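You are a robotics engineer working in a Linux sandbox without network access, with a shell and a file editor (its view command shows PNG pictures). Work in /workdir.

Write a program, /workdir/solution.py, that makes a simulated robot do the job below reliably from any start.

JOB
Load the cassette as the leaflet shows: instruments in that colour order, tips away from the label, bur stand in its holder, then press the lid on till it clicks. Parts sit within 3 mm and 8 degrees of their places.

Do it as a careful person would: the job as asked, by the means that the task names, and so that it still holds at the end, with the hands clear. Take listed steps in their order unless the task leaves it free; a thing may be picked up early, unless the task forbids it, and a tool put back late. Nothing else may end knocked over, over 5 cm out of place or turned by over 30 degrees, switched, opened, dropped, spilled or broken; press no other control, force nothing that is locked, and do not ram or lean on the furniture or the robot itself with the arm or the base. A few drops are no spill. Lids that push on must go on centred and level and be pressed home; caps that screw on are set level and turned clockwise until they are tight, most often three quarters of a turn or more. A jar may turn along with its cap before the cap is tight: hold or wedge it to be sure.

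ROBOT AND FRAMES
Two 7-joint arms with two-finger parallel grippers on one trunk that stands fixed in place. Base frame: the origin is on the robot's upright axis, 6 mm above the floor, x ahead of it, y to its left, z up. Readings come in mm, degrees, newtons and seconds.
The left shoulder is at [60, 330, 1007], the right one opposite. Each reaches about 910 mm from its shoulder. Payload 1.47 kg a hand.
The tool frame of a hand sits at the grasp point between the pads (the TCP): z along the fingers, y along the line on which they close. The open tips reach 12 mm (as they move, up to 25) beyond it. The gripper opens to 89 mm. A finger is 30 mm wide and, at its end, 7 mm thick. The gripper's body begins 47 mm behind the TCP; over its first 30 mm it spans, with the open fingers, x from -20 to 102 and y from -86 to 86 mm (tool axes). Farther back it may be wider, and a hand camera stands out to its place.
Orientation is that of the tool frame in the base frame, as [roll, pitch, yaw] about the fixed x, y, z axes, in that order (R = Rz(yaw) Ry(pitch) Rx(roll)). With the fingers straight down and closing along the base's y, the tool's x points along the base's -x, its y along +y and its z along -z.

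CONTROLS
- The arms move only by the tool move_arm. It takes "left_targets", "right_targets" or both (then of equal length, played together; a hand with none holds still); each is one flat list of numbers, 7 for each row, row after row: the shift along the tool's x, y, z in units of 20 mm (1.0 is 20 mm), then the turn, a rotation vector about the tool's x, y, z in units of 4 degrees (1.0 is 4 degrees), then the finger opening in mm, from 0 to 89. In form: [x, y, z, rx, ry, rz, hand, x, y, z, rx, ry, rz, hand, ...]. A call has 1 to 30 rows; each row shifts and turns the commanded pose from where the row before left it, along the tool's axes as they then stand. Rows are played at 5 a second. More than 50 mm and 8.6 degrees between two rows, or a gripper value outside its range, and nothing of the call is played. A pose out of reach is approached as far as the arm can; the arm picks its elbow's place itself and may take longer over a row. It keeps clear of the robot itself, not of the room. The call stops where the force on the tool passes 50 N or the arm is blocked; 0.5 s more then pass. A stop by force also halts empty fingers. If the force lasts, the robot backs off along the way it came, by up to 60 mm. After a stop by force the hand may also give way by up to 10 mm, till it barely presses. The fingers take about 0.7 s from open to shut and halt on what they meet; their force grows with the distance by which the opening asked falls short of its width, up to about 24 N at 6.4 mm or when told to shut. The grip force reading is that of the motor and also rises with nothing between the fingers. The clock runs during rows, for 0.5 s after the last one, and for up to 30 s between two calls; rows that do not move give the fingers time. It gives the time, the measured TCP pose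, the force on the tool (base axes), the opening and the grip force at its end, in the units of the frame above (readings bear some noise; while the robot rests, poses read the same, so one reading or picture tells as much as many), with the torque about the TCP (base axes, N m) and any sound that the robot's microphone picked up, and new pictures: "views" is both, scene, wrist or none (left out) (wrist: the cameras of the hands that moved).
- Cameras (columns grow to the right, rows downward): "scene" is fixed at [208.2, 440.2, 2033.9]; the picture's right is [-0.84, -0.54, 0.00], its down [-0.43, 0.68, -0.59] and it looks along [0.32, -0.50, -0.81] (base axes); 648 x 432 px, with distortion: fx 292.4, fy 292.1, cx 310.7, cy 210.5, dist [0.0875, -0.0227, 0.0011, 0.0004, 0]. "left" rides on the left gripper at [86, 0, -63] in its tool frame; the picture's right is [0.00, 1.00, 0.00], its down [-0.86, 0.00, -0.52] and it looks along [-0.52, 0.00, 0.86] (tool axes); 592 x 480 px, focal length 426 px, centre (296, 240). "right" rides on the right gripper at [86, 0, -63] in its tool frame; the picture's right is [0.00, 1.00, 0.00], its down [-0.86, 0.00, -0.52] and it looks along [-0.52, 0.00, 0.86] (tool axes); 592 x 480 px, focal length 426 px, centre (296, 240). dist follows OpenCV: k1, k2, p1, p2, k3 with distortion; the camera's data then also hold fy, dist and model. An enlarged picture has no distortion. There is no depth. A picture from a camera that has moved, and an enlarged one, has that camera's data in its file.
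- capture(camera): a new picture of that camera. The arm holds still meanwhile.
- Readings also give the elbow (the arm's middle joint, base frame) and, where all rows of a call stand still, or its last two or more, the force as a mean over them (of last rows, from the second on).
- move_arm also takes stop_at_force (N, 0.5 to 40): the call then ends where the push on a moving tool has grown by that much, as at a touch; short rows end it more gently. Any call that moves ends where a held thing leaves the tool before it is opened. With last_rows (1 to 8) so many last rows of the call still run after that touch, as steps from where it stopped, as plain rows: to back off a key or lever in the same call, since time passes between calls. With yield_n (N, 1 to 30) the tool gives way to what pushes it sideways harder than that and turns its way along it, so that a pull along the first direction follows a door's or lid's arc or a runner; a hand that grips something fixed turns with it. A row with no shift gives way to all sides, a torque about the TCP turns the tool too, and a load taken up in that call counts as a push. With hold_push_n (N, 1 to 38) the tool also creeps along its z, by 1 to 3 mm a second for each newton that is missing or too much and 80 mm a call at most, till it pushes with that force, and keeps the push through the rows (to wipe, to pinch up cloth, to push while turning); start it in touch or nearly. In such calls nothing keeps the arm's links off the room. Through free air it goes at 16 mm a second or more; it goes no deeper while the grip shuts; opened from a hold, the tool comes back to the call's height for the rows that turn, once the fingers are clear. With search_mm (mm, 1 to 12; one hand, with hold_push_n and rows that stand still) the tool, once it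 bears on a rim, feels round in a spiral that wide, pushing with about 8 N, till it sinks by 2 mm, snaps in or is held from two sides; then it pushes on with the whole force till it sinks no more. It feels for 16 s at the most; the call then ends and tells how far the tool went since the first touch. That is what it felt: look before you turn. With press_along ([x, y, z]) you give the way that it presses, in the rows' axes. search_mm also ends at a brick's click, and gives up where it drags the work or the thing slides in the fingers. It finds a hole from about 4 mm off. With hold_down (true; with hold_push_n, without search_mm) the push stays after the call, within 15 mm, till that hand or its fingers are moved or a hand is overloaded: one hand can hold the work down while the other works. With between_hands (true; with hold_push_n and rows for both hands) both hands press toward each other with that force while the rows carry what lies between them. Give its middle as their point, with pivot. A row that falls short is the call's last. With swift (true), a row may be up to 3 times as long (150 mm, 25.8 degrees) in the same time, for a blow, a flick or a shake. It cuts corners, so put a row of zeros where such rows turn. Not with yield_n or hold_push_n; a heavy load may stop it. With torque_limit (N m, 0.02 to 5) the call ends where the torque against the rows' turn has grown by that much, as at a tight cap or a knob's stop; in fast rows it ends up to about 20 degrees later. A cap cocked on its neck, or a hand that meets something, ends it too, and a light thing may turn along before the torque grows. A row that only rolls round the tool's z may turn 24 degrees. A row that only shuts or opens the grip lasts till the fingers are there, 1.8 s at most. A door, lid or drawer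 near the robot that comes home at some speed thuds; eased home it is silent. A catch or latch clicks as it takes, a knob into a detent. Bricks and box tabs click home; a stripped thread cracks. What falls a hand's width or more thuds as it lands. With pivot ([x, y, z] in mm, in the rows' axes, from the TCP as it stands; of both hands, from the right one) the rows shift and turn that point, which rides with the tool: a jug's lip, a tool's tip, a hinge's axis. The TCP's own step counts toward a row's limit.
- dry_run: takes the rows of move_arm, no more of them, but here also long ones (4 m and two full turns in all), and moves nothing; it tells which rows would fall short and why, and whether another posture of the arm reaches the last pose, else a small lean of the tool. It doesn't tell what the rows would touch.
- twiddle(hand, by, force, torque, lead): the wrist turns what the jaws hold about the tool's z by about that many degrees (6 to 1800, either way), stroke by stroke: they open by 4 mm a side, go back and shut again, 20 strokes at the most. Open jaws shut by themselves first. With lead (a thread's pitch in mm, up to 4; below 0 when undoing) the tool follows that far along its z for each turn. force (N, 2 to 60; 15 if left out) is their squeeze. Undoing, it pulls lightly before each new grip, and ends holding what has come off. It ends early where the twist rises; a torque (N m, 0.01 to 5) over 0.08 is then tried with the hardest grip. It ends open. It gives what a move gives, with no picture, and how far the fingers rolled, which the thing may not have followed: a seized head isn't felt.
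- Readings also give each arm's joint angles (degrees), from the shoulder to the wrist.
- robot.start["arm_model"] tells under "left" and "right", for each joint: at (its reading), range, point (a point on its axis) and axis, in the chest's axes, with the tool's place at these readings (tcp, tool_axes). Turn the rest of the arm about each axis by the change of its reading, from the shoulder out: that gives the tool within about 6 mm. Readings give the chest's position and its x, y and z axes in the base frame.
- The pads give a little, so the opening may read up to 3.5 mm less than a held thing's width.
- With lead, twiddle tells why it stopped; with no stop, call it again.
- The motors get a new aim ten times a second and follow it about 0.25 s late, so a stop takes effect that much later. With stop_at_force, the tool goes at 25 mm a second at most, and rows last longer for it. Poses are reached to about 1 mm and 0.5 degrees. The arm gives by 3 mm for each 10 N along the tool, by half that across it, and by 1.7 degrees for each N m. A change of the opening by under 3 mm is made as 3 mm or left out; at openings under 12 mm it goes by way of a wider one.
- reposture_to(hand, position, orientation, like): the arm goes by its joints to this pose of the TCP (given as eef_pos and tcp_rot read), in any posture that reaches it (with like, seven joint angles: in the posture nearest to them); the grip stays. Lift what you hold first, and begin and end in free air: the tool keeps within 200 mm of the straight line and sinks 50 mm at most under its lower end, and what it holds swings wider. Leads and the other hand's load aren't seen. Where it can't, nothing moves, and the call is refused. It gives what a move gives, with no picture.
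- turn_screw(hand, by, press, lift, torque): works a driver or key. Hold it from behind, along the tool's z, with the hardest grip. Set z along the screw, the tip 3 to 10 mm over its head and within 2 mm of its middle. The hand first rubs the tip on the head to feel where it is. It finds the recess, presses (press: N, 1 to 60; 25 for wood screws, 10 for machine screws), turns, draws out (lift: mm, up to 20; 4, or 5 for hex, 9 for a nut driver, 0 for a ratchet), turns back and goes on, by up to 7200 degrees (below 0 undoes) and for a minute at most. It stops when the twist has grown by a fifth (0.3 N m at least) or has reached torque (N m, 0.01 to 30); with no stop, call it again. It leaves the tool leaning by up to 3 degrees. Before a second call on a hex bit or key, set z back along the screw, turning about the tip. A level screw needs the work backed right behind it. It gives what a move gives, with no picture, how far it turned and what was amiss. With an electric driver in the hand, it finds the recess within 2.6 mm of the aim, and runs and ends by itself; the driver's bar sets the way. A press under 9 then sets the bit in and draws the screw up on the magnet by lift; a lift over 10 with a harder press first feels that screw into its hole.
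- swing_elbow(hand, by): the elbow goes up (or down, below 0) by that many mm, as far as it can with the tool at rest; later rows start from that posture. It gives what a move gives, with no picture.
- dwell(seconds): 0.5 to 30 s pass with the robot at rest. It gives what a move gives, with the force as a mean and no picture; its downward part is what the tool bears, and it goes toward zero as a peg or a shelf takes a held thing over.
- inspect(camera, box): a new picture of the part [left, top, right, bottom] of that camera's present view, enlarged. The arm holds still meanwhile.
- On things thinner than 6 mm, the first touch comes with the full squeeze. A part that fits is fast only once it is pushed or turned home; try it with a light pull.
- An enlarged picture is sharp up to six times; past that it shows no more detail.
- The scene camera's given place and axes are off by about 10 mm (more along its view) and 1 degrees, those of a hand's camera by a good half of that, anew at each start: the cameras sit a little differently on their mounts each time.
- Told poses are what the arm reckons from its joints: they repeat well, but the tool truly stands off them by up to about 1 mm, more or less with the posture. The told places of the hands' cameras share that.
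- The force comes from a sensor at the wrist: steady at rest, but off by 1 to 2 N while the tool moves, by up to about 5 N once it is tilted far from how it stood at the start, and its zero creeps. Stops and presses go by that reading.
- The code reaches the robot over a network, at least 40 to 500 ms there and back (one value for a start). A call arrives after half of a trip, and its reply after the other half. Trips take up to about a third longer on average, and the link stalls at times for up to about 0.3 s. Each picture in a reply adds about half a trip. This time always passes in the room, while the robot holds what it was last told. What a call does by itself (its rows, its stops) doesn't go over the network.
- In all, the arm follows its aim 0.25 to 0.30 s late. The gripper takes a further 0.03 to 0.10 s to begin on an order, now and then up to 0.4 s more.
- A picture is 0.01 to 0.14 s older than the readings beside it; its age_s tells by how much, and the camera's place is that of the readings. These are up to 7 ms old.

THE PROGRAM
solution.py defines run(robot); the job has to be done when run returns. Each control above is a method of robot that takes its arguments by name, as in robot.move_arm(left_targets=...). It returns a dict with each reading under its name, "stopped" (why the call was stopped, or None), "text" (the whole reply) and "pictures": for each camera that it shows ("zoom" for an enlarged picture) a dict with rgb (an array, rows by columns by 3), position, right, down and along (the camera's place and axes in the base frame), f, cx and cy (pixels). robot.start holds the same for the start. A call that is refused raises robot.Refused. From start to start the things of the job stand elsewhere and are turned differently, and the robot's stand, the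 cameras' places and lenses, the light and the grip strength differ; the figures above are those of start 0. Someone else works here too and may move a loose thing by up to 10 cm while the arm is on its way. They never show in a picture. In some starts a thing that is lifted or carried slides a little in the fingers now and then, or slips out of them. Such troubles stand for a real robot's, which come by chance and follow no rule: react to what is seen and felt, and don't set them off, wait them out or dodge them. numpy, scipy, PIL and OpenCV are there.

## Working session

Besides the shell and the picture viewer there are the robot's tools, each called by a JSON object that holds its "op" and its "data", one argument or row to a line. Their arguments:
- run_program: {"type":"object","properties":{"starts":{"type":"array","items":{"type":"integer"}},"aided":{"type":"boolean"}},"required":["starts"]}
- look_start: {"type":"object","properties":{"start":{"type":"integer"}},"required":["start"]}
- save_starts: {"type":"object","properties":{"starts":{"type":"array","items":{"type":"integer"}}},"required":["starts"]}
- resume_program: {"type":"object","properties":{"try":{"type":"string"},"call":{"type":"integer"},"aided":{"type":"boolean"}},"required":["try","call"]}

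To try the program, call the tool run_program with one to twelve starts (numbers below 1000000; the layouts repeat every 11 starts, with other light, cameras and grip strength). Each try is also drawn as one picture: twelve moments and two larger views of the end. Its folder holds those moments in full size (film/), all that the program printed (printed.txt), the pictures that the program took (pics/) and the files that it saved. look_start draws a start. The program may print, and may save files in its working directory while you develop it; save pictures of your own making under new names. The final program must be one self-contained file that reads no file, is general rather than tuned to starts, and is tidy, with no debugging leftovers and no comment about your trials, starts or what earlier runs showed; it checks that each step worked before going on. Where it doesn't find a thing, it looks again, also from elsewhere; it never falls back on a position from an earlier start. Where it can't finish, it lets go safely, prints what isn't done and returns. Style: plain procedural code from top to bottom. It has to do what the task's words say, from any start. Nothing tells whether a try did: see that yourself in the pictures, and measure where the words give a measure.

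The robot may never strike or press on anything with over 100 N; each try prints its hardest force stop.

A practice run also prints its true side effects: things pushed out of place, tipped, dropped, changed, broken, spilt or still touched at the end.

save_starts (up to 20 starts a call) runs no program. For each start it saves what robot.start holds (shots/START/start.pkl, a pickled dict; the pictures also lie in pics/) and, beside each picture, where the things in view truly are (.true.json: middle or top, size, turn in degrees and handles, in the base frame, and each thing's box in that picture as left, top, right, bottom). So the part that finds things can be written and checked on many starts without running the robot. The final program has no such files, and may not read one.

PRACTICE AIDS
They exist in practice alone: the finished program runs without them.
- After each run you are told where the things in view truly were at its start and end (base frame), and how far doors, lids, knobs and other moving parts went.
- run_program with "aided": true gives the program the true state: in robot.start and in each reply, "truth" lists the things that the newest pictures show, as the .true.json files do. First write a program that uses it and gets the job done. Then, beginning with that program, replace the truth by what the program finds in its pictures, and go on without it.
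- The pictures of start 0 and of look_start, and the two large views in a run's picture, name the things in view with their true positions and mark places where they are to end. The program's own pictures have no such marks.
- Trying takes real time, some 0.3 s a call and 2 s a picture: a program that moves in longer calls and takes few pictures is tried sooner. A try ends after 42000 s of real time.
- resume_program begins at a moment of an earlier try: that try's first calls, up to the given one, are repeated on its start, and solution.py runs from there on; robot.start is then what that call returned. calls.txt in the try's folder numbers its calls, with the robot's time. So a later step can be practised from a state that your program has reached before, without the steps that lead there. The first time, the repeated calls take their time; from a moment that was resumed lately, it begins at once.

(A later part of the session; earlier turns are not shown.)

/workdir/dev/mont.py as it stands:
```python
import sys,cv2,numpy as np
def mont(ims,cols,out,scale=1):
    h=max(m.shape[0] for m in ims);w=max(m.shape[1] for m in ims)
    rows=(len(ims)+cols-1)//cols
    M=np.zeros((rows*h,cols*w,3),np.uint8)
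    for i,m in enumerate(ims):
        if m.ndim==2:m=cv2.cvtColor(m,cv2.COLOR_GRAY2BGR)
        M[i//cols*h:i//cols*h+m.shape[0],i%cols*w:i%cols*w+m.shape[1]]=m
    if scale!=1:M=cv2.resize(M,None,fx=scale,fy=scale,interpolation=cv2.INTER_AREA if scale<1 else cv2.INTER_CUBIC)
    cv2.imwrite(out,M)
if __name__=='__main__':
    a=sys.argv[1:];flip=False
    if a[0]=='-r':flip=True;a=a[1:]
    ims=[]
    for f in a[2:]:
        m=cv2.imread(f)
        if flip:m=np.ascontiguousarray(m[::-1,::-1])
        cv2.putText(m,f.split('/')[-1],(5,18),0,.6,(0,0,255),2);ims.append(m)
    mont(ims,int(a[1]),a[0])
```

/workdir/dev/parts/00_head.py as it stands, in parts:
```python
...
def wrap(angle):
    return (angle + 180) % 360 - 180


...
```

{"op": "run_program", "data": {
  "starts": [0,1,3,4,5,6,7,8,9,10,13],
  "aided": true
}}

```text
start 0: the program ran to its end; ended at 23 s after 13 calls; force stops 0; side effects: none; picture: runs/008_start0/film.png
truly, at the start (base frame, mm): open instrument cassette middle [686.0, 114.0, 751.0], turned 8.0 degrees; blue mouth mirror middle [707.0, -199.0, 754.0], turned -178.0 degrees; yellow dental probe middle [614.0, -203.0, 754.0], turned 2.0 degrees; green gum probe middle [769.0, -197.0, 754.0], turned -178.0 degrees; orange spoon excavator middle [552.0, -205.0, 754.0], turned -178.0 degrees; red filling plugger middle [645.0, -204.0, 754.0], turned 2.0 degrees; purple ball burnisher middle [738.0, -200.0, 754.0], turned 2.0 degrees; pink hand scaler middle [583.0, -205.0, 754.0], turned -178.0 degrees; black cement spatula middle [676.0, -201.0, 754.0], turned -178.0 degrees; gold bur stand middle [909.0, -173.0, 747.0], turned 30.0 degrees; cassette lid middle [661.0, 386.0, 753.0], turned 4.0 degrees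; white instrument board middle [685.0, -200.0, 745.0], turned -88.0 degrees
truly, at the end (base frame, mm): open instrument cassette middle [686.0, 114.0, 751.0], turned 8.0 degrees; blue mouth mirror middle [707.0, -199.0, 754.0], turned -178.0 degrees; yellow dental probe middle [614.0, -203.0, 754.0], turned 2.0 degrees; green gum probe middle [769.0, -197.0, 754.0], turned -178.0 degrees; orange spoon excavator middle [552.0, -205.0, 754.0], turned -178.0 degrees; red filling plugger middle [645.0, -204.0, 754.0], turned 2.0 degrees; purple ball burnisher middle [738.0, -200.0, 754.0], turned 2.0 degrees; pink hand scaler middle [583.0, -205.0, 754.0], turned -178.0 degrees; black cement spatula middle [676.0, -201.0, 754.0], turned -178.0 degrees; gold bur stand middle [909.0, -173.0, 747.0], turned 30.0 degrees; cassette lid middle [661.0, 386.0, 753.0], turned 4.0 degrees; filling set leaflet middle [1007.0, 104.0, 867.0], turned -105.0 degrees; blue lid board middle [661.0, 386.0, 739.0], turned -86.0 degrees
[-40.8  15.2  13.1  92.7  -3.5  72.8   2.9]
[-42.2  15.2  14.9  92.9  -4.1  72.5   3.6]
#3 travel right -> True [0.0s]
151.49748089729928 [-23.6   8.2  27.8 103.1  -6.3  38.8   3.9]
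#5 travel right -> True [0.0s]
83.37086172563909 [ -0.7  26.8  35.3  81.1 -21.9  46.4  12.3]
#7 travel right -> True [0.0s]
166.35596697320165 [ 24.   27.  -24.9 102.  -44.7 -18.3  49.6]
#10 travel left -> True [0.0s]
151.49748089729928 [-22.    8.1  26.1 102.9  -5.9  38.9   4.1]
#12 travel left -> True [0.0s]
155.6774813171649 [ 20.4  27.4 -13.7 101.5 -32.1 -16.   34.2]
END t 22.4 calls 13 cpu 0

start 1: the program ran to its end; ended at 27 s after 13 calls; force stops 0; side effects: none; picture: runs/008_start1/film.png
truly, at the start (base frame, mm): open instrument cassette middle [704.0, 165.0, 750.0], turned 176.0 degrees; blue mouth mirror middle [726.0, -119.0, 752.0], turned 179.0 degrees; yellow dental probe middle [633.0, -117.0, 752.0], turned -1.0 degrees; green gum probe middle [788.0, -120.0, 752.0], turned 179.0 degrees; orange spoon excavator middle [571.0, -115.0, 753.0], turned 179.0 degrees; red filling plugger middle [664.0, -119.0, 753.0], turned -1.0 degrees; purple ball burnisher middle [757.0, -121.0, 753.0], turned -1.0 degrees; pink hand scaler middle [602.0, -116.0, 753.0], turned 179.0 degrees; black cement spatula middle [695.0, -118.0, 753.0], turned 179.0 degrees; gold bur stand middle [826.0, -54.0, 749.0], turned -171.0 degrees; cassette lid middle [649.0, 430.0, 752.0], turned -5.0 degrees
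truly, at the end (base frame, mm): open instrument cassette middle [704.0, 165.0, 750.0], turned 176.0 degrees; blue mouth mirror middle [726.0, -119.0, 752.0], turned 179.0 degrees; yellow dental probe middle [633.0, -117.0, 752.0], turned -1.0 degrees; green gum probe middle [788.0, -120.0, 752.0], turned 179.0 degrees; orange spoon excavator middle [571.0, -115.0, 753.0], turned 179.0 degrees; red filling plugger middle [664.0, -119.0, 753.0], turned -1.0 degrees; purple ball burnisher middle [757.0, -121.0, 753.0], turned -1.0 degrees; pink hand scaler middle [602.0, -116.0, 753.0], turned 179.0 degrees; black cement spatula middle [695.0, -118.0, 753.0], turned 179.0 degrees; gold bur stand middle [826.0, -54.0, 749.0], turned -171.0 degrees; cassette lid middle [649.0, 430.0, 752.0], turned -5.0 degrees; filling set leaflet middle [994.0, 191.0, 865.0], turned -86.0 degrees; white instrument board middle [704.0, -118.0, 743.0], turned -91.0 degrees; blue lid board middle [649.0, 430.0, 738.0], turned -95.0 degrees
[-41.6  15.1  14.2  93.   -3.8  72.3   3. ]
[-41.4  15.2  14.   92.9  -3.9  72.6   3.3]
#3 travel right -> True [0.0s]
151.49748089729928 [-22.8   8.   26.9 103.3  -6.2  38.5   4.1]
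#5 travel right -> True [0.0s]
83.37086172563909 [ -0.8  26.8  35.6  81.  -22.2  46.7  12.3]
#7 travel right -> True [0.0s]
166.35596697320165 [ 24.3  27.2 -25.5 101.9 -45.6 -18.8  50.6]
#10 travel left -> True [0.0s]
151.49748089729928 [-22.9   8.1  27.1 103.1  -6.   38.7   3.8]
#12 travel left -> True [0.0s]
155.6774813171649 [ 20.7  27.1 -12.9 102.5 -26.8 -16.2  28.9]
END t 26.2 calls 13 cpu 0

start 3: the program ran to its end; ended at 26 s after 13 calls; force stops 0; side effects: none; picture: runs/008_start3/film.png
truly, at the start (base frame, mm): open instrument cassette middle [696.0, -94.0, 766.0], turned -111.0 degrees; blue mouth mirror middle [697.0, -398.0, 768.0], turned 174.0 degrees; yellow dental probe middle [605.0, -389.0, 768.0], turned -6.0 degrees; green gum probe middle [759.0, -405.0, 768.0], turned 174.0 degrees; orange spoon excavator middle [543.0, -381.0, 769.0], turned 174.0 degrees; red filling plugger middle [636.0, -393.0, 769.0], turned -6.0 degrees; purple ball burnisher middle [728.0, -403.0, 769.0], turned -6.0 degrees; pink hand scaler middle [574.0, -385.0, 769.0], turned 174.0 degrees; black cement spatula middle [667.0, -395.0, 769.0], turned 174.0 degrees; gold bur stand middle [803.0, -409.0, 766.0], turned -6.0 degrees; cassette lid middle [736.0, 234.0, 768.0], turned -6.0 degrees; white instrument board middle [675.0, -396.0, 760.0], turned -96.0 degrees
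truly, at the end (base frame, mm): open instrument cassette middle [696.0, -94.0, 766.0], turned -111.0 degrees; blue mouth mirror middle [697.0, -398.0, 768.0], turned 174.0 degrees; yellow dental probe middle [605.0, -389.0, 768.0], turned -6.0 degrees; green gum probe middle [759.0, -405.0, 768.0], turned 174.0 degrees; orange spoon excavator middle [543.0, -381.0, 769.0], turned 174.0 degrees; red filling plugger middle [636.0, -393.0, 769.0], turned -6.0 degrees; purple ball burnisher middle [728.0, -403.0, 769.0], turned -6.0 degrees; pink hand scaler middle [574.0, -385.0, 769.0], turned 174.0 degrees; black cement spatula middle [667.0, -395.0, 769.0], turned 174.0 degrees; gold bur stand middle [803.0, -409.0, 766.0], turned -6.0 degrees; cassette lid middle [736.0, 234.0, 768.0], turned -6.0 degrees; blue lid board middle [736.0, 234.0, 754.0], turned -96.0 degrees; white instrument board middle [675.0, -396.0, 760.0], turned -96.0 degrees
[-42.   15.1  14.4  93.   -3.8  72.4   3.2]
[-43.9  15.2  16.7  93.   -4.5  72.4   3.6]
#3 travel right -> True [0.0s]
151.49748089729928 [-25.1   8.3  29.4 103.   -6.8  38.9   4.5]
#5 travel right -> True [0.0s]
83.37086172563909 [  0.1  26.2  34.   81.6 -20.9  45.9  11.8]
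#7 travel right -> True [0.0s]
166.35596697320165 [ 25.4  27.4 -27.  101.7 -45.8 -19.   51.5]
#10 travel left -> True [0.0s]
151.49748089729928 [-23.1   8.3  27.3 102.7  -6.1  39.2   4.1]
#12 travel left -> True [0.0s]
155.6774813171649 [ 20.9  27.3 -13.2 102.4 -26.7 -16.1  28.9]
END t 25.1 calls 13 cpu 1

start 4: the program ran to its end; ended at 29 s after 13 calls; force stops 0; side effects: none; picture: runs/008_start4/film.png
truly, at the start (base frame, mm): open instrument cassette middle [696.0, -103.0, 762.0], turned -95.0 degrees; blue mouth mirror middle [716.0, -396.0, 764.0], turned 173.0 degrees; yellow dental probe middle [624.0, -385.0, 764.0], turned -7.0 degrees; green gum probe middle [777.0, -404.0, 764.0], turned 173.0 degrees; orange spoon excavator middle [562.0, -376.0, 765.0], turned 173.0 degrees; red filling plugger middle [654.0, -390.0, 765.0], turned -7.0 degrees; purple ball burnisher middle [747.0, -402.0, 765.0], turned -7.0 degrees; pink hand scaler middle [593.0, -381.0, 765.0], turned 173.0 degrees; black cement spatula middle [685.0, -392.0, 765.0], turned 173.0 degrees; gold bur stand middle [831.0, -350.0, 761.0], turned -173.0 degrees; cassette lid middle [742.0, 190.0, 764.0], turned 6.0 degrees; white instrument board middle [694.0, -394.0, 755.0], turned -97.0 degrees
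truly, at the end (base frame, mm): open instrument cassette middle [696.0, -103.0, 762.0], turned -95.0 degrees; blue mouth mirror middle [716.0, -396.0, 764.0], turned 173.0 degrees; yellow dental probe middle [624.0, -385.0, 764.0], turned -7.0 degrees; green gum probe middle [777.0, -404.0, 764.0], turned 173.0 degrees; orange spoon excavator middle [562.0, -376.0, 765.0], turned 173.0 degrees; red filling plugger middle [654.0, -390.0, 765.0], turned -7.0 degrees; purple ball burnisher middle [747.0, -402.0, 765.0], turned -7.0 degrees; pink hand scaler middle [593.0, -381.0, 765.0], turned 173.0 degrees; black cement spatula middle [685.0, -392.0, 765.0], turned 173.0 degrees; gold bur stand middle [831.0, -350.0, 761.0], turned -173.0 degrees; cassette lid middle [742.0, 190.0, 764.0], turned 6.0 degrees; blue lid board middle [742.0, 190.0, 750.0], turned -84.0 degrees; white instrument board middle [694.0, -394.0, 755.0], turned -97.0 degrees
[-41.5  15.2  14.   92.7  -3.7  72.7   3.2]
[-40.8  15.   13.3  93.1  -3.7  72.4   3.1]
#3 travel right -> True [0.0s]
151.49748089729928 [-22.3   8.1  26.2 103.1  -5.6  38.7   3.5]
#5 travel right -> True [0.0s]
83.37086172563909 [ -0.7  26.6  35.2  81.3 -21.6  46.3  12. ]
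#7 travel right -> True [0.0s]
166.35596697320165 [ 23.8  26.9 -24.7 102.  -44.9 -18.3  49.7]
#10 travel left -> True [0.0s]
151.49748089729928 [-22.9   8.   26.8 103.3  -5.9  38.5   3.7]
#12 travel left -> True [0.0s]
155.6774813171649 [ 20.1  27.1 -12.4 102.2 -27.7 -15.7  29.6]
END t 28.7 calls 13 cpu 0

start 5: the program ran to its end; ended at 29 s after 13 calls; force stops 0; side effects: none; picture: runs/008_start5/film.png
truly, at the start (base frame, mm): open instrument cassette middle [688.0, 0.0, 752.0], turned -103.0 degrees; blue mouth mirror middle [703.0, -309.0, 754.0], turned -179.0 degrees; yellow dental probe middle [610.0, -311.0, 754.0], turned 1.0 degrees; green gum probe middle [765.0, -308.0, 754.0], turned -179.0 degrees; orange spoon excavator middle [548.0, -311.0, 755.0], turned -179.0 degrees; red filling plugger middle [641.0, -312.0, 755.0], turned 1.0 degrees; purple ball burnisher middle [734.0, -310.0, 755.0], turned 1.0 degrees; pink hand scaler middle [579.0, -311.0, 755.0], turned -179.0 degrees; black cement spatula middle [672.0, -309.0, 755.0], turned -179.0 degrees; gold bur stand middle [809.0, -307.0, 752.0], turned 1.0 degrees; cassette lid middle [721.0, 324.0, 754.0], turned -17.0 degrees; blue lid board middle [721.0, 324.0, 740.0], turned -107.0 degrees; white instrument board middle [681.0, -309.0, 746.0], turned -89.0 degrees
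truly, at the end (base frame, mm): open instrument cassette middle [688.0, 0.0, 752.0], turned -103.0 degrees; blue mouth mirror middle [703.0, -309.0, 754.0], turned -179.0 degrees; yellow dental probe middle [610.0, -311.0, 754.0], turned 1.0 degrees; green gum probe middle [765.0, -308.0, 754.0], turned -179.0 degrees; orange spoon excavator middle [548.0, -311.0, 755.0], turned -179.0 degrees; red filling plugger middle [641.0, -312.0, 755.0], turned 1.0 degrees; purple ball burnisher middle [734.0, -310.0, 755.0], turned 1.0 degrees; pink hand scaler middle [579.0, -311.0, 755.0], turned -179.0 degrees; black cement spatula middle [672.0, -309.0, 755.0], turned -179.0 degrees; gold bur stand middle [809.0, -307.0, 752.0], turned 1.0 degrees; cassette lid middle [721.0, 324.0, 754.0], turned -17.0 degrees; blue lid board middle [721.0, 324.0, 740.0], turned -107.0 degrees; filling set leaflet middle [1026.0, -63.0, 868.0], turned -99.0 degrees; white instrument board middle [681.0, -309.0, 746.0], turned -89.0 degrees
[-41.7  15.   14.2  93.2  -3.8  72.3   3.3]
[-42.   15.   14.6  93.2  -4.1  72.1   3.2]
#3 travel right -> True [0.0s]
151.49748089729928 [-23.4   8.2  27.4 103.2  -6.1  38.7   3.9]
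#5 travel right -> True [0.0s]
83.37086172563909 [ -0.9  26.7  35.5  81.3 -22.2  46.4  12.5]
#7 travel right -> True [0.0s]
166.35596697320165 [ 23.9  27.1 -25.1 101.7 -46.  -18.5  50.9]
#10 travel left -> True [0.0s]
151.49748089729928 [-22.8   8.2  27.  103.   -6.4  38.9   4.3]
#12 travel left -> True [0.0s]
155.6774813171649 [ 20.3  27.1 -12.3 102.3 -27.1 -15.6  29. ]
END t 28.6 calls 13 cpu 0

start 6: the program ran to its end; ended at 29 s after 13 calls; force stops 0; side effects: none; picture: runs/008_start6/film.png
truly, at the start (base frame, mm): open instrument cassette middle [682.0, 16.0, 767.0], turned 172.0 degrees; blue mouth mirror middle [730.0, -242.0, 769.0], turned 176.0 degrees; yellow dental probe middle [637.0, -235.0, 769.0], turned -4.0 degrees; green gum probe middle [792.0, -246.0, 769.0], turned 176.0 degrees; orange spoon excavator middle [575.0, -230.0, 770.0], turned 176.0 degrees; red filling plugger middle [668.0, -239.0, 770.0], turned -4.0 degrees; purple ball burnisher middle [761.0, -245.0, 770.0], turned -4.0 degrees; pink hand scaler middle [606.0, -233.0, 770.0], turned 176.0 degrees; black cement spatula middle [699.0, -239.0, 770.0], turned 176.0 degrees; gold bur stand middle [919.0, -246.0, 762.0], turned 75.0 degrees; cassette lid middle [707.0, 343.0, 769.0], turned -6.0 degrees; white instrument board middle [708.0, -240.0, 760.0], turned -94.0 degrees; blue lid board middle [707.0, 343.0, 755.0], turned -96.0 degrees
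truly, at the end (base frame, mm): open instrument cassette middle [682.0, 16.0, 767.0], turned 172.0 degrees; blue mouth mirror middle [730.0, -242.0, 769.0], turned 176.0 degrees; yellow dental probe middle [637.0, -235.0, 769.0], turned -4.0 degrees; green gum probe middle [792.0, -246.0, 769.0], turned 176.0 degrees; orange spoon excavator middle [575.0, -230.0, 770.0], turned 176.0 degrees; red filling plugger middle [668.0, -239.0, 770.0], turned -4.0 degrees; purple ball burnisher middle [761.0, -245.0, 770.0], turned -4.0 degrees; pink hand scaler middle [606.0, -233.0, 770.0], turned 176.0 degrees; black cement spatula middle [699.0, -239.0, 770.0], turned 176.0 degrees; gold bur stand middle [919.0, -246.0, 762.0], turned 75.0 degrees; cassette lid middle [707.0, 343.0, 769.0], turned -6.0 degrees; filling set leaflet middle [1041.0, 69.0, 883.0], turned -90.0 degrees; blue lid board middle [707.0, 343.0, 755.0], turned -96.0 degrees
[-41.8  15.   14.4  93.1  -3.9  72.3   3.3]
[-41.5  15.   14.1  93.2  -3.9  72.2   3.2]
#3 travel right -> True [0.0s]
151.49748089729928 [-22.9   8.   27.  103.3  -5.9  38.5   3.6]
#5 travel right -> True [0.0s]
83.37086172563909 [ -0.6  26.7  35.3  81.1 -21.9  46.5  12.1]
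#7 travel right -> True [0.0s]
166.35596697320165 [ 23.8  27.1 -24.8 101.8 -45.1 -18.4  50. ]
#10 travel left -> True [0.0s]
151.49748089729928 [-22.9   8.1  27.1 103.2  -6.5  38.6   4.6]
#12 travel left -> True [0.0s]
155.6774813171649 [ 20.1  27.1 -12.3 102.3 -26.8 -15.7  28.9]
END t 28.4 calls 13 cpu 0

start 7: the program ran to its end; ended at 24 s after 13 calls; force stops 0; side effects: none; picture: runs/008_start7/film.png
truly, at the start (base frame, mm): open instrument cassette middle [729.0, -64.0, 765.0], turned -78.0 degrees; blue mouth mirror middle [719.0, -351.0, 767.0], turned 175.0 degrees; yellow dental probe middle [627.0, -342.0, 767.0], turned -5.0 degrees; green gum probe middle [781.0, -356.0, 767.0], turned 175.0 degrees; orange spoon excavator middle [565.0, -336.0, 768.0], turned 175.0 degrees; red filling plugger middle [658.0, -347.0, 768.0], turned -5.0 degrees; purple ball burnisher middle [750.0, -355.0, 768.0], turned -5.0 degrees; pink hand scaler middle [596.0, -339.0, 768.0], turned 175.0 degrees; black cement spatula middle [689.0, -348.0, 768.0], turned 175.0 degrees; gold bur stand middle [912.0, -380.0, 761.0], turned -148.0 degrees; cassette lid middle [750.0, 234.0, 767.0], turned -4.0 degrees; white instrument board middle [698.0, -348.0, 759.0], turned -95.0 degrees
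truly, at the end (base frame, mm): open instrument cassette middle [729.0, -64.0, 765.0], turned -78.0 degrees; blue mouth mirror middle [719.0, -351.0, 767.0], turned 175.0 degrees; yellow dental probe middle [627.0, -342.0, 767.0], turned -5.0 degrees; green gum probe middle [781.0, -356.0, 767.0], turned 175.0 degrees; orange spoon excavator middle [565.0, -336.0, 768.0], turned 175.0 degrees; red filling plugger middle [658.0, -347.0, 768.0], turned -5.0 degrees; purple ball burnisher middle [750.0, -355.0, 768.0], turned -5.0 degrees; pink hand scaler middle [596.0, -339.0, 768.0], turned 175.0 degrees; black cement spatula middle [689.0, -348.0, 768.0], turned 175.0 degrees; gold bur stand middle [912.0, -380.0, 761.0], turned -148.0 degrees; cassette lid middle [750.0, 234.0, 767.0], turned -4.0 degrees; blue lid board middle [750.0, 234.0, 753.0], turned -94.0 degrees; white instrument board middle [698.0, -348.0, 759.0], turned -95.0 degrees; filling set leaflet middle [1059.0, -29.0, 881.0], turned -82.0 degrees
[-41.5  15.1  13.9  93.   -3.6  72.5   2.8]
[-42.6  15.2  15.3  92.9  -4.3  72.6   3.5]
#3 travel right -> True [0.0s]
151.49748089729928 [-24.    8.2  28.2 103.1  -6.3  38.7   4.2]
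#5 travel right -> True [0.0s]
83.37086172563909 [ -0.9  26.9  35.7  81.  -22.4  46.8  12.4]
#7 travel right -> True [0.0s]
166.35596697320165 [ 25.1  27.3 -26.4 101.8 -45.6 -18.7  50.9]
#10 travel left -> True [0.0s]
151.49748089729928 [-22.9   8.   26.8 103.2  -5.6  38.8   3.4]
#12 travel left -> True [0.0s]
155.6774813171649 [ 20.4  27.1 -12.5 102.6 -26.4 -16.   28.5]
END t 24.0 calls 13 cpu 0

start 8: the program ran to its end; ended at 24 s after 13 calls; force stops 0; side effects: none; picture: runs/008_start8/film.png
truly, at the start (base frame, mm): open instrument cassette middle [687.0, 14.0, 750.0], turned -26.0 degrees; blue mouth mirror middle [701.0, -274.0, 752.0], turned 175.0 degrees; yellow dental probe middle [609.0, -266.0, 752.0], turned -5.0 degrees; green gum probe middle [763.0, -280.0, 752.0], turned 175.0 degrees; orange spoon excavator middle [547.0, -259.0, 753.0], turned 175.0 degrees; red filling plugger middle [639.0, -270.0, 753.0], turned -5.0 degrees; purple ball burnisher middle [732.0, -279.0, 753.0], turned -5.0 degrees; pink hand scaler middle [578.0, -263.0, 753.0], turned 175.0 degrees; black cement spatula middle [670.0, -271.0, 753.0], turned 175.0 degrees; gold bur stand middle [808.0, -312.0, 749.0], turned 176.0 degrees; cassette lid middle [752.0, 301.0, 752.0], turned -11.0 degrees; white instrument board middle [679.0, -272.0, 743.0], turned -95.0 degrees; blue lid board middle [752.0, 301.0, 738.0], turned -101.0 degrees
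truly, at the end (base frame, mm): open instrument cassette middle [687.0, 14.0, 750.0], turned -26.0 degrees; blue mouth mirror middle [701.0, -274.0, 752.0], turned 175.0 degrees; yellow dental probe middle [609.0, -266.0, 752.0], turned -5.0 degrees; green gum probe middle [763.0, -280.0, 752.0], turned 175.0 degrees; orange spoon excavator middle [547.0, -259.0, 753.0], turned 175.0 degrees; red filling plugger middle [639.0, -270.0, 753.0], turned -5.0 degrees; purple ball burnisher middle [732.0, -279.0, 753.0], turned -5.0 degrees; pink hand scaler middle [578.0, -263.0, 753.0], turned 175.0 degrees; black cement spatula middle [670.0, -271.0, 753.0], turned 175.0 degrees; gold bur stand middle [808.0, -312.0, 749.0], turned 176.0 degrees; cassette lid middle [752.0, 301.0, 752.0], turned -11.0 degrees; blue lid board middle [752.0, 301.0, 738.0], turned -101.0 degrees; filling set leaflet middle [1032.0, -24.0, 865.0], turned -94.0 degrees; white instrument board middle [679.0, -272.0, 743.0], turned -95.0 degrees
[-40.7  15.1  13.   93.   -3.5  72.5   3.2]
[-41.8  15.   14.4  93.1  -4.1  72.3   3.5]
#3 travel right -> True [0.0s]
151.49748089729928 [-23.2   8.1  27.3 103.1  -6.   38.6   3.9]
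#5 travel right -> True [0.0s]
83.37086172563909 [ -1.1  26.6  35.7  81.6 -21.9  46.1  12. ]
#7 travel right -> True [0.0s]
166.35596697320165 [ 24.7  27.2 -25.8 102.1 -44.2 -18.7  49.5]
#10 travel left -> True [0.0s]
151.49748089729928 [-21.9   8.1  26.  102.9  -6.1  38.9   4.2]
#12 travel left -> True [0.0s]
155.6774813171649 [ 21.1  27.4 -13.9 101.7 -29.8 -15.8  32.2]
END t 23.4 calls 13 cpu 0

start 9: the program ran to its end; ended at 25 s after 13 calls; force stops 0; side effects: none; picture: runs/008_start9/film.png
truly, at the start (base frame, mm): open instrument cassette middle [674.0, -42.0, 764.0], turned -102.0 degrees; blue mouth mirror middle [693.0, -348.0, 767.0], turned 179.0 degrees; yellow dental probe middle [600.0, -346.0, 767.0], turned -1.0 degrees; green gum probe middle [755.0, -349.0, 767.0], turned 179.0 degrees; orange spoon excavator middle [538.0, -344.0, 767.0], turned 179.0 degrees; red filling plugger middle [631.0, -348.0, 767.0], turned -1.0 degrees; purple ball burnisher middle [724.0, -350.0, 767.0], turned -1.0 degrees; pink hand scaler middle [569.0, -345.0, 767.0], turned 179.0 degrees; black cement spatula middle [662.0, -347.0, 767.0], turned 179.0 degrees; gold bur stand middle [923.0, -346.0, 760.0], turned -158.0 degrees; cassette lid middle [702.0, 242.0, 766.0], turned -6.0 degrees; blue lid board middle [702.0, 242.0, 752.0], turned -96.0 degrees
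truly, at the end (base frame, mm): open instrument cassette middle [674.0, -42.0, 764.0], turned -102.0 degrees; blue mouth mirror middle [693.0, -348.0, 767.0], turned 179.0 degrees; yellow dental probe middle [600.0, -346.0, 767.0], turned -1.0 degrees; green gum probe middle [755.0, -349.0, 767.0], turned 179.0 degrees; orange spoon excavator middle [538.0, -344.0, 767.0], turned 179.0 degrees; red filling plugger middle [631.0, -348.0, 767.0], turned -1.0 degrees; purple ball burnisher middle [724.0, -350.0, 767.0], turned -1.0 degrees; pink hand scaler middle [569.0, -345.0, 767.0], turned 179.0 degrees; black cement spatula middle [662.0, -347.0, 767.0], turned 179.0 degrees; gold bur stand middle [923.0, -346.0, 760.0], turned -158.0 degrees; cassette lid middle [702.0, 242.0, 766.0], turned -6.0 degrees; blue lid board middle [702.0, 242.0, 752.0], turned -96.0 degrees; white instrument board middle [671.0, -347.0, 758.0], turned -91.0 degrees; filling set leaflet middle [1024.0, -90.0, 880.0], turned -87.0 degrees
[-41.7  15.   14.1  93.2  -3.7  72.4   2.9]
[-40.8  15.   13.2  93.   -3.6  72.4   3.2]
#3 travel right -> True [0.0s]
151.49748089729928 [-22.1   8.1  26.3 103.   -6.2  38.8   4.1]
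#5 travel right -> True [0.0s]
83.37086172563909 [ -0.4  26.7  35.   81.1 -21.5  46.4  11.9]
#7 travel right -> True [0.0s]
166.35596697320165 [ 24.3  27.1 -25.3 102.1 -44.1 -18.8  49.3]
#10 travel left -> True [0.0s]
151.49748089729928 [-23.    8.   26.9 103.3  -5.9  38.5   3.5]
#12 travel left -> True [0.0s]
155.6774813171649 [ 20.4  27.2 -12.6 102.5 -26.5 -16.3  28.4]
END t 24.4 calls 13 cpu 0

start 10: the program ran to its end; ended at 24 s after 13 calls; force stops 0; side effects: none; picture: runs/008_start10/film.png
truly, at the start (base frame, mm): open instrument cassette middle [684.0, -69.0, 765.0], turned 166.0 degrees; blue mouth mirror middle [681.0, -344.0, 767.0], turned 173.0 degrees; yellow dental probe middle [589.0, -333.0, 767.0], turned -7.0 degrees; green gum probe middle [743.0, -351.0, 767.0], turned 173.0 degrees; orange spoon excavator middle [527.0, -324.0, 768.0], turned 173.0 degrees; red filling plugger middle [619.0, -338.0, 768.0], turned -7.0 degrees; purple ball burnisher middle [712.0, -349.0, 768.0], turned -7.0 degrees; pink hand scaler middle [558.0, -329.0, 768.0], turned 173.0 degrees; black cement spatula middle [650.0, -340.0, 768.0], turned 173.0 degrees; gold bur stand middle [856.0, -336.0, 760.0], turned 162.0 degrees; cassette lid middle [717.0, 177.0, 767.0], turned -3.0 degrees; white instrument board middle [659.0, -341.0, 758.0], turned -97.0 degrees
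truly, at the end (base frame, mm): open instrument cassette middle [684.0, -69.0, 765.0], turned 166.0 degrees; blue mouth mirror middle [681.0, -344.0, 767.0], turned 173.0 degrees; yellow dental probe middle [589.0, -333.0, 767.0], turned -7.0 degrees; green gum probe middle [743.0, -351.0, 767.0], turned 173.0 degrees; orange spoon excavator middle [527.0, -324.0, 768.0], turned 173.0 degrees; red filling plugger middle [619.0, -338.0, 768.0], turned -7.0 degrees; purple ball burnisher middle [712.0, -349.0, 768.0], turned -7.0 degrees; pink hand scaler middle [558.0, -329.0, 768.0], turned 173.0 degrees; black cement spatula middle [650.0, -340.0, 768.0], turned 173.0 degrees; gold bur stand middle [856.0, -336.0, 760.0], turned 162.0 degrees; cassette lid middle [717.0, 177.0, 767.0], turned -3.0 degrees; blue lid board middle [717.0, 177.0, 753.0], turned -93.0 degrees; white instrument board middle [659.0, -341.0, 758.0], turned -97.0 degrees; filling set leaflet middle [1016.0, -164.0, 880.0], turned -96.0 degrees
[-41.9  15.2  14.4  92.8  -3.7  72.6   2.9]
[-41.6  15.   14.1  93.2  -3.7  72.2   3.1]
#3 travel right -> True [0.0s]
151.49748089729928 [-22.8   8.1  27.  103.   -6.   39.    4. ]
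#5 travel right -> True [0.0s]
83.37086172563909 [ -0.6  26.9  35.3  80.9 -21.9  46.6  12. ]
#7 travel right -> True [0.0s]
166.35596697320165 [ 24.4  27.2 -25.6 101.8 -45.4 -18.8  50.5]
#10 travel left -> True [0.0s]
151.49748089729928 [-23.1   8.2  27.1 103.   -6.2  39.    4.2]
#12 travel left -> True [0.0s]
155.6774813171649 [ 20.4  27.3 -12.7 102.5 -26.9 -16.6  28.8]
END t 24.1 calls 13 cpu 0

start 13: the program ran to its end; ended at 25 s after 13 calls; force stops 0; side effects: none; picture: runs/008_start13/film.png
truly, at the start (base frame, mm): open instrument cassette middle [689.0, 23.0, 754.0], turned -95.0 degrees; blue mouth mirror middle [729.0, -255.0, 756.0], turned -180.0 degrees; yellow dental probe middle [636.0, -255.0, 756.0], turned 0.0 degrees; green gum probe middle [791.0, -255.0, 756.0], turned -180.0 degrees; orange spoon excavator middle [574.0, -254.0, 757.0], turned -180.0 degrees; red filling plugger middle [667.0, -257.0, 757.0], turned 0.0 degrees; purple ball burnisher middle [760.0, -257.0, 757.0], turned 0.0 degrees; pink hand scaler middle [605.0, -255.0, 757.0], turned -180.0 degrees; black cement spatula middle [698.0, -255.0, 757.0], turned -180.0 degrees; gold bur stand middle [835.0, -255.0, 753.0], turned 0.0 degrees; cassette lid middle [691.0, 328.0, 756.0], turned 16.0 degrees; white instrument board middle [707.0, -255.0, 747.0], turned -90.0 degrees; blue lid board middle [691.0, 328.0, 742.0], turned -74.0 degrees
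truly, at the end (base frame, mm): open instrument cassette middle [689.0, 23.0, 754.0], turned -95.0 degrees; blue mouth mirror middle [729.0, -255.0, 756.0], turned -180.0 degrees; yellow dental probe middle [636.0, -255.0, 756.0], turned 0.0 degrees; green gum probe middle [791.0, -255.0, 756.0], turned -180.0 degrees; orange spoon excavator middle [574.0, -254.0, 757.0], turned -180.0 degrees; red filling plugger middle [667.0, -257.0, 757.0], turned 0.0 degrees; purple ball burnisher middle [760.0, -257.0, 757.0], turned 0.0 degrees; pink hand scaler middle [605.0, -255.0, 757.0], turned -180.0 degrees; black cement spatula middle [698.0, -255.0, 757.0], turned -180.0 degrees; gold bur stand middle [835.0, -255.0, 753.0], turned 0.0 degrees; cassette lid middle [691.0, 328.0, 756.0], turned 16.0 degrees; filling set leaflet middle [1035.0, 56.0, 869.0], turned -101.0 degrees; blue lid board middle [691.0, 328.0, 742.0], turned -74.0 degrees
[-41.8  15.2  14.4  92.7  -3.7  72.6   3.2]
[-41.6  15.   14.   93.   -3.7  72.4   3. ]
#3 travel right -> True [0.0s]
151.49748089729928 [-22.9   8.2  27.  103.   -5.9  38.9   3.6]
#5 travel right -> True [0.0s]
83.37086172563909 [ -0.8  26.7  35.4  81.4 -22.2  46.2  12.4]
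#7 travel right -> True [0.0s]
166.35596697320165 [ 24.5  27.3 -25.7 101.7 -45.5 -18.8  50.9]
#10 travel left -> True [0.0s]
151.49748089729928 [-23.1   8.2  27.2 102.9  -6.   39.    3.9]
#12 travel left -> True [0.0s]
155.6774813171649 [ 20.4  27.3 -12.8 102.1 -28.2 -16.   30.1]
END t 24.4 calls 13 cpu 0
```

```bash
cd /workdir/dev; cat > ld.py <<'E'
import pickle,cv2,numpy as np,glob,sys,json,re
from mont import mont
np.set_printoptions(precision=2,suppress=True,linewidth=170)
def rundirs(pat): return sorted(glob.glob(f'/workdir/runs/{pat}*' if '_' not in pat else f'/workdir/runs/{pat}'),key=lambda d:[int(x) for x in re.findall(r'\d+',d)])
def load(d):
    start,L=pickle.load(open(d+'/log.pkl','rb'))
    for n,k,r in L:
        if isinstance(r,dict):
            for p in r['pictures'].values(): p['rgb']=cv2.imdecode(p['rgb'],1)
    return start,L
def pics(d): return [(i+1,k,r,p) for i,(n,k,r) in enumerate(load(d)[1]) if isinstance(r,dict) for p in r['pictures'].values()]
def lab(rgb,t):
    m=np.ascontiguousarray(rgb[...,::-1]);cv2.putText(m,str(t),(5,24),0,.9,(0,0,255),2);return m
E
python3 - <<'E'
from ld import *
ims=[];im2=[]
for d in rundirs('008'):
    P=pics(d);ims+=[lab(P[k][3]['rgb'],d[-7:]) for k in(3,1,0)];im2+=[lab(P[k][3]['rgb'],d[-7:]) for k in(4,2)]
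mont(ims,6,'/tmp/a.png',.55);mont(im2,6,'/tmp/b.png',.55)
E
python3 - <<'E'
s=open('/workdir/dev/wrap.py').read()
s=s.replace("_LOG=[]\n","_LOG=[]\nimport builtins as _bi\ndef print(*a):\n    with open('trace.txt','a') as _f: _bi.print(*a,file=_f)\n    if not str(a[0]).startswith('#'): _bi.print(*a)\n",1)
open('/workdir/dev/wrap.py','w').write(s)
E
```

```text
(no output)
```

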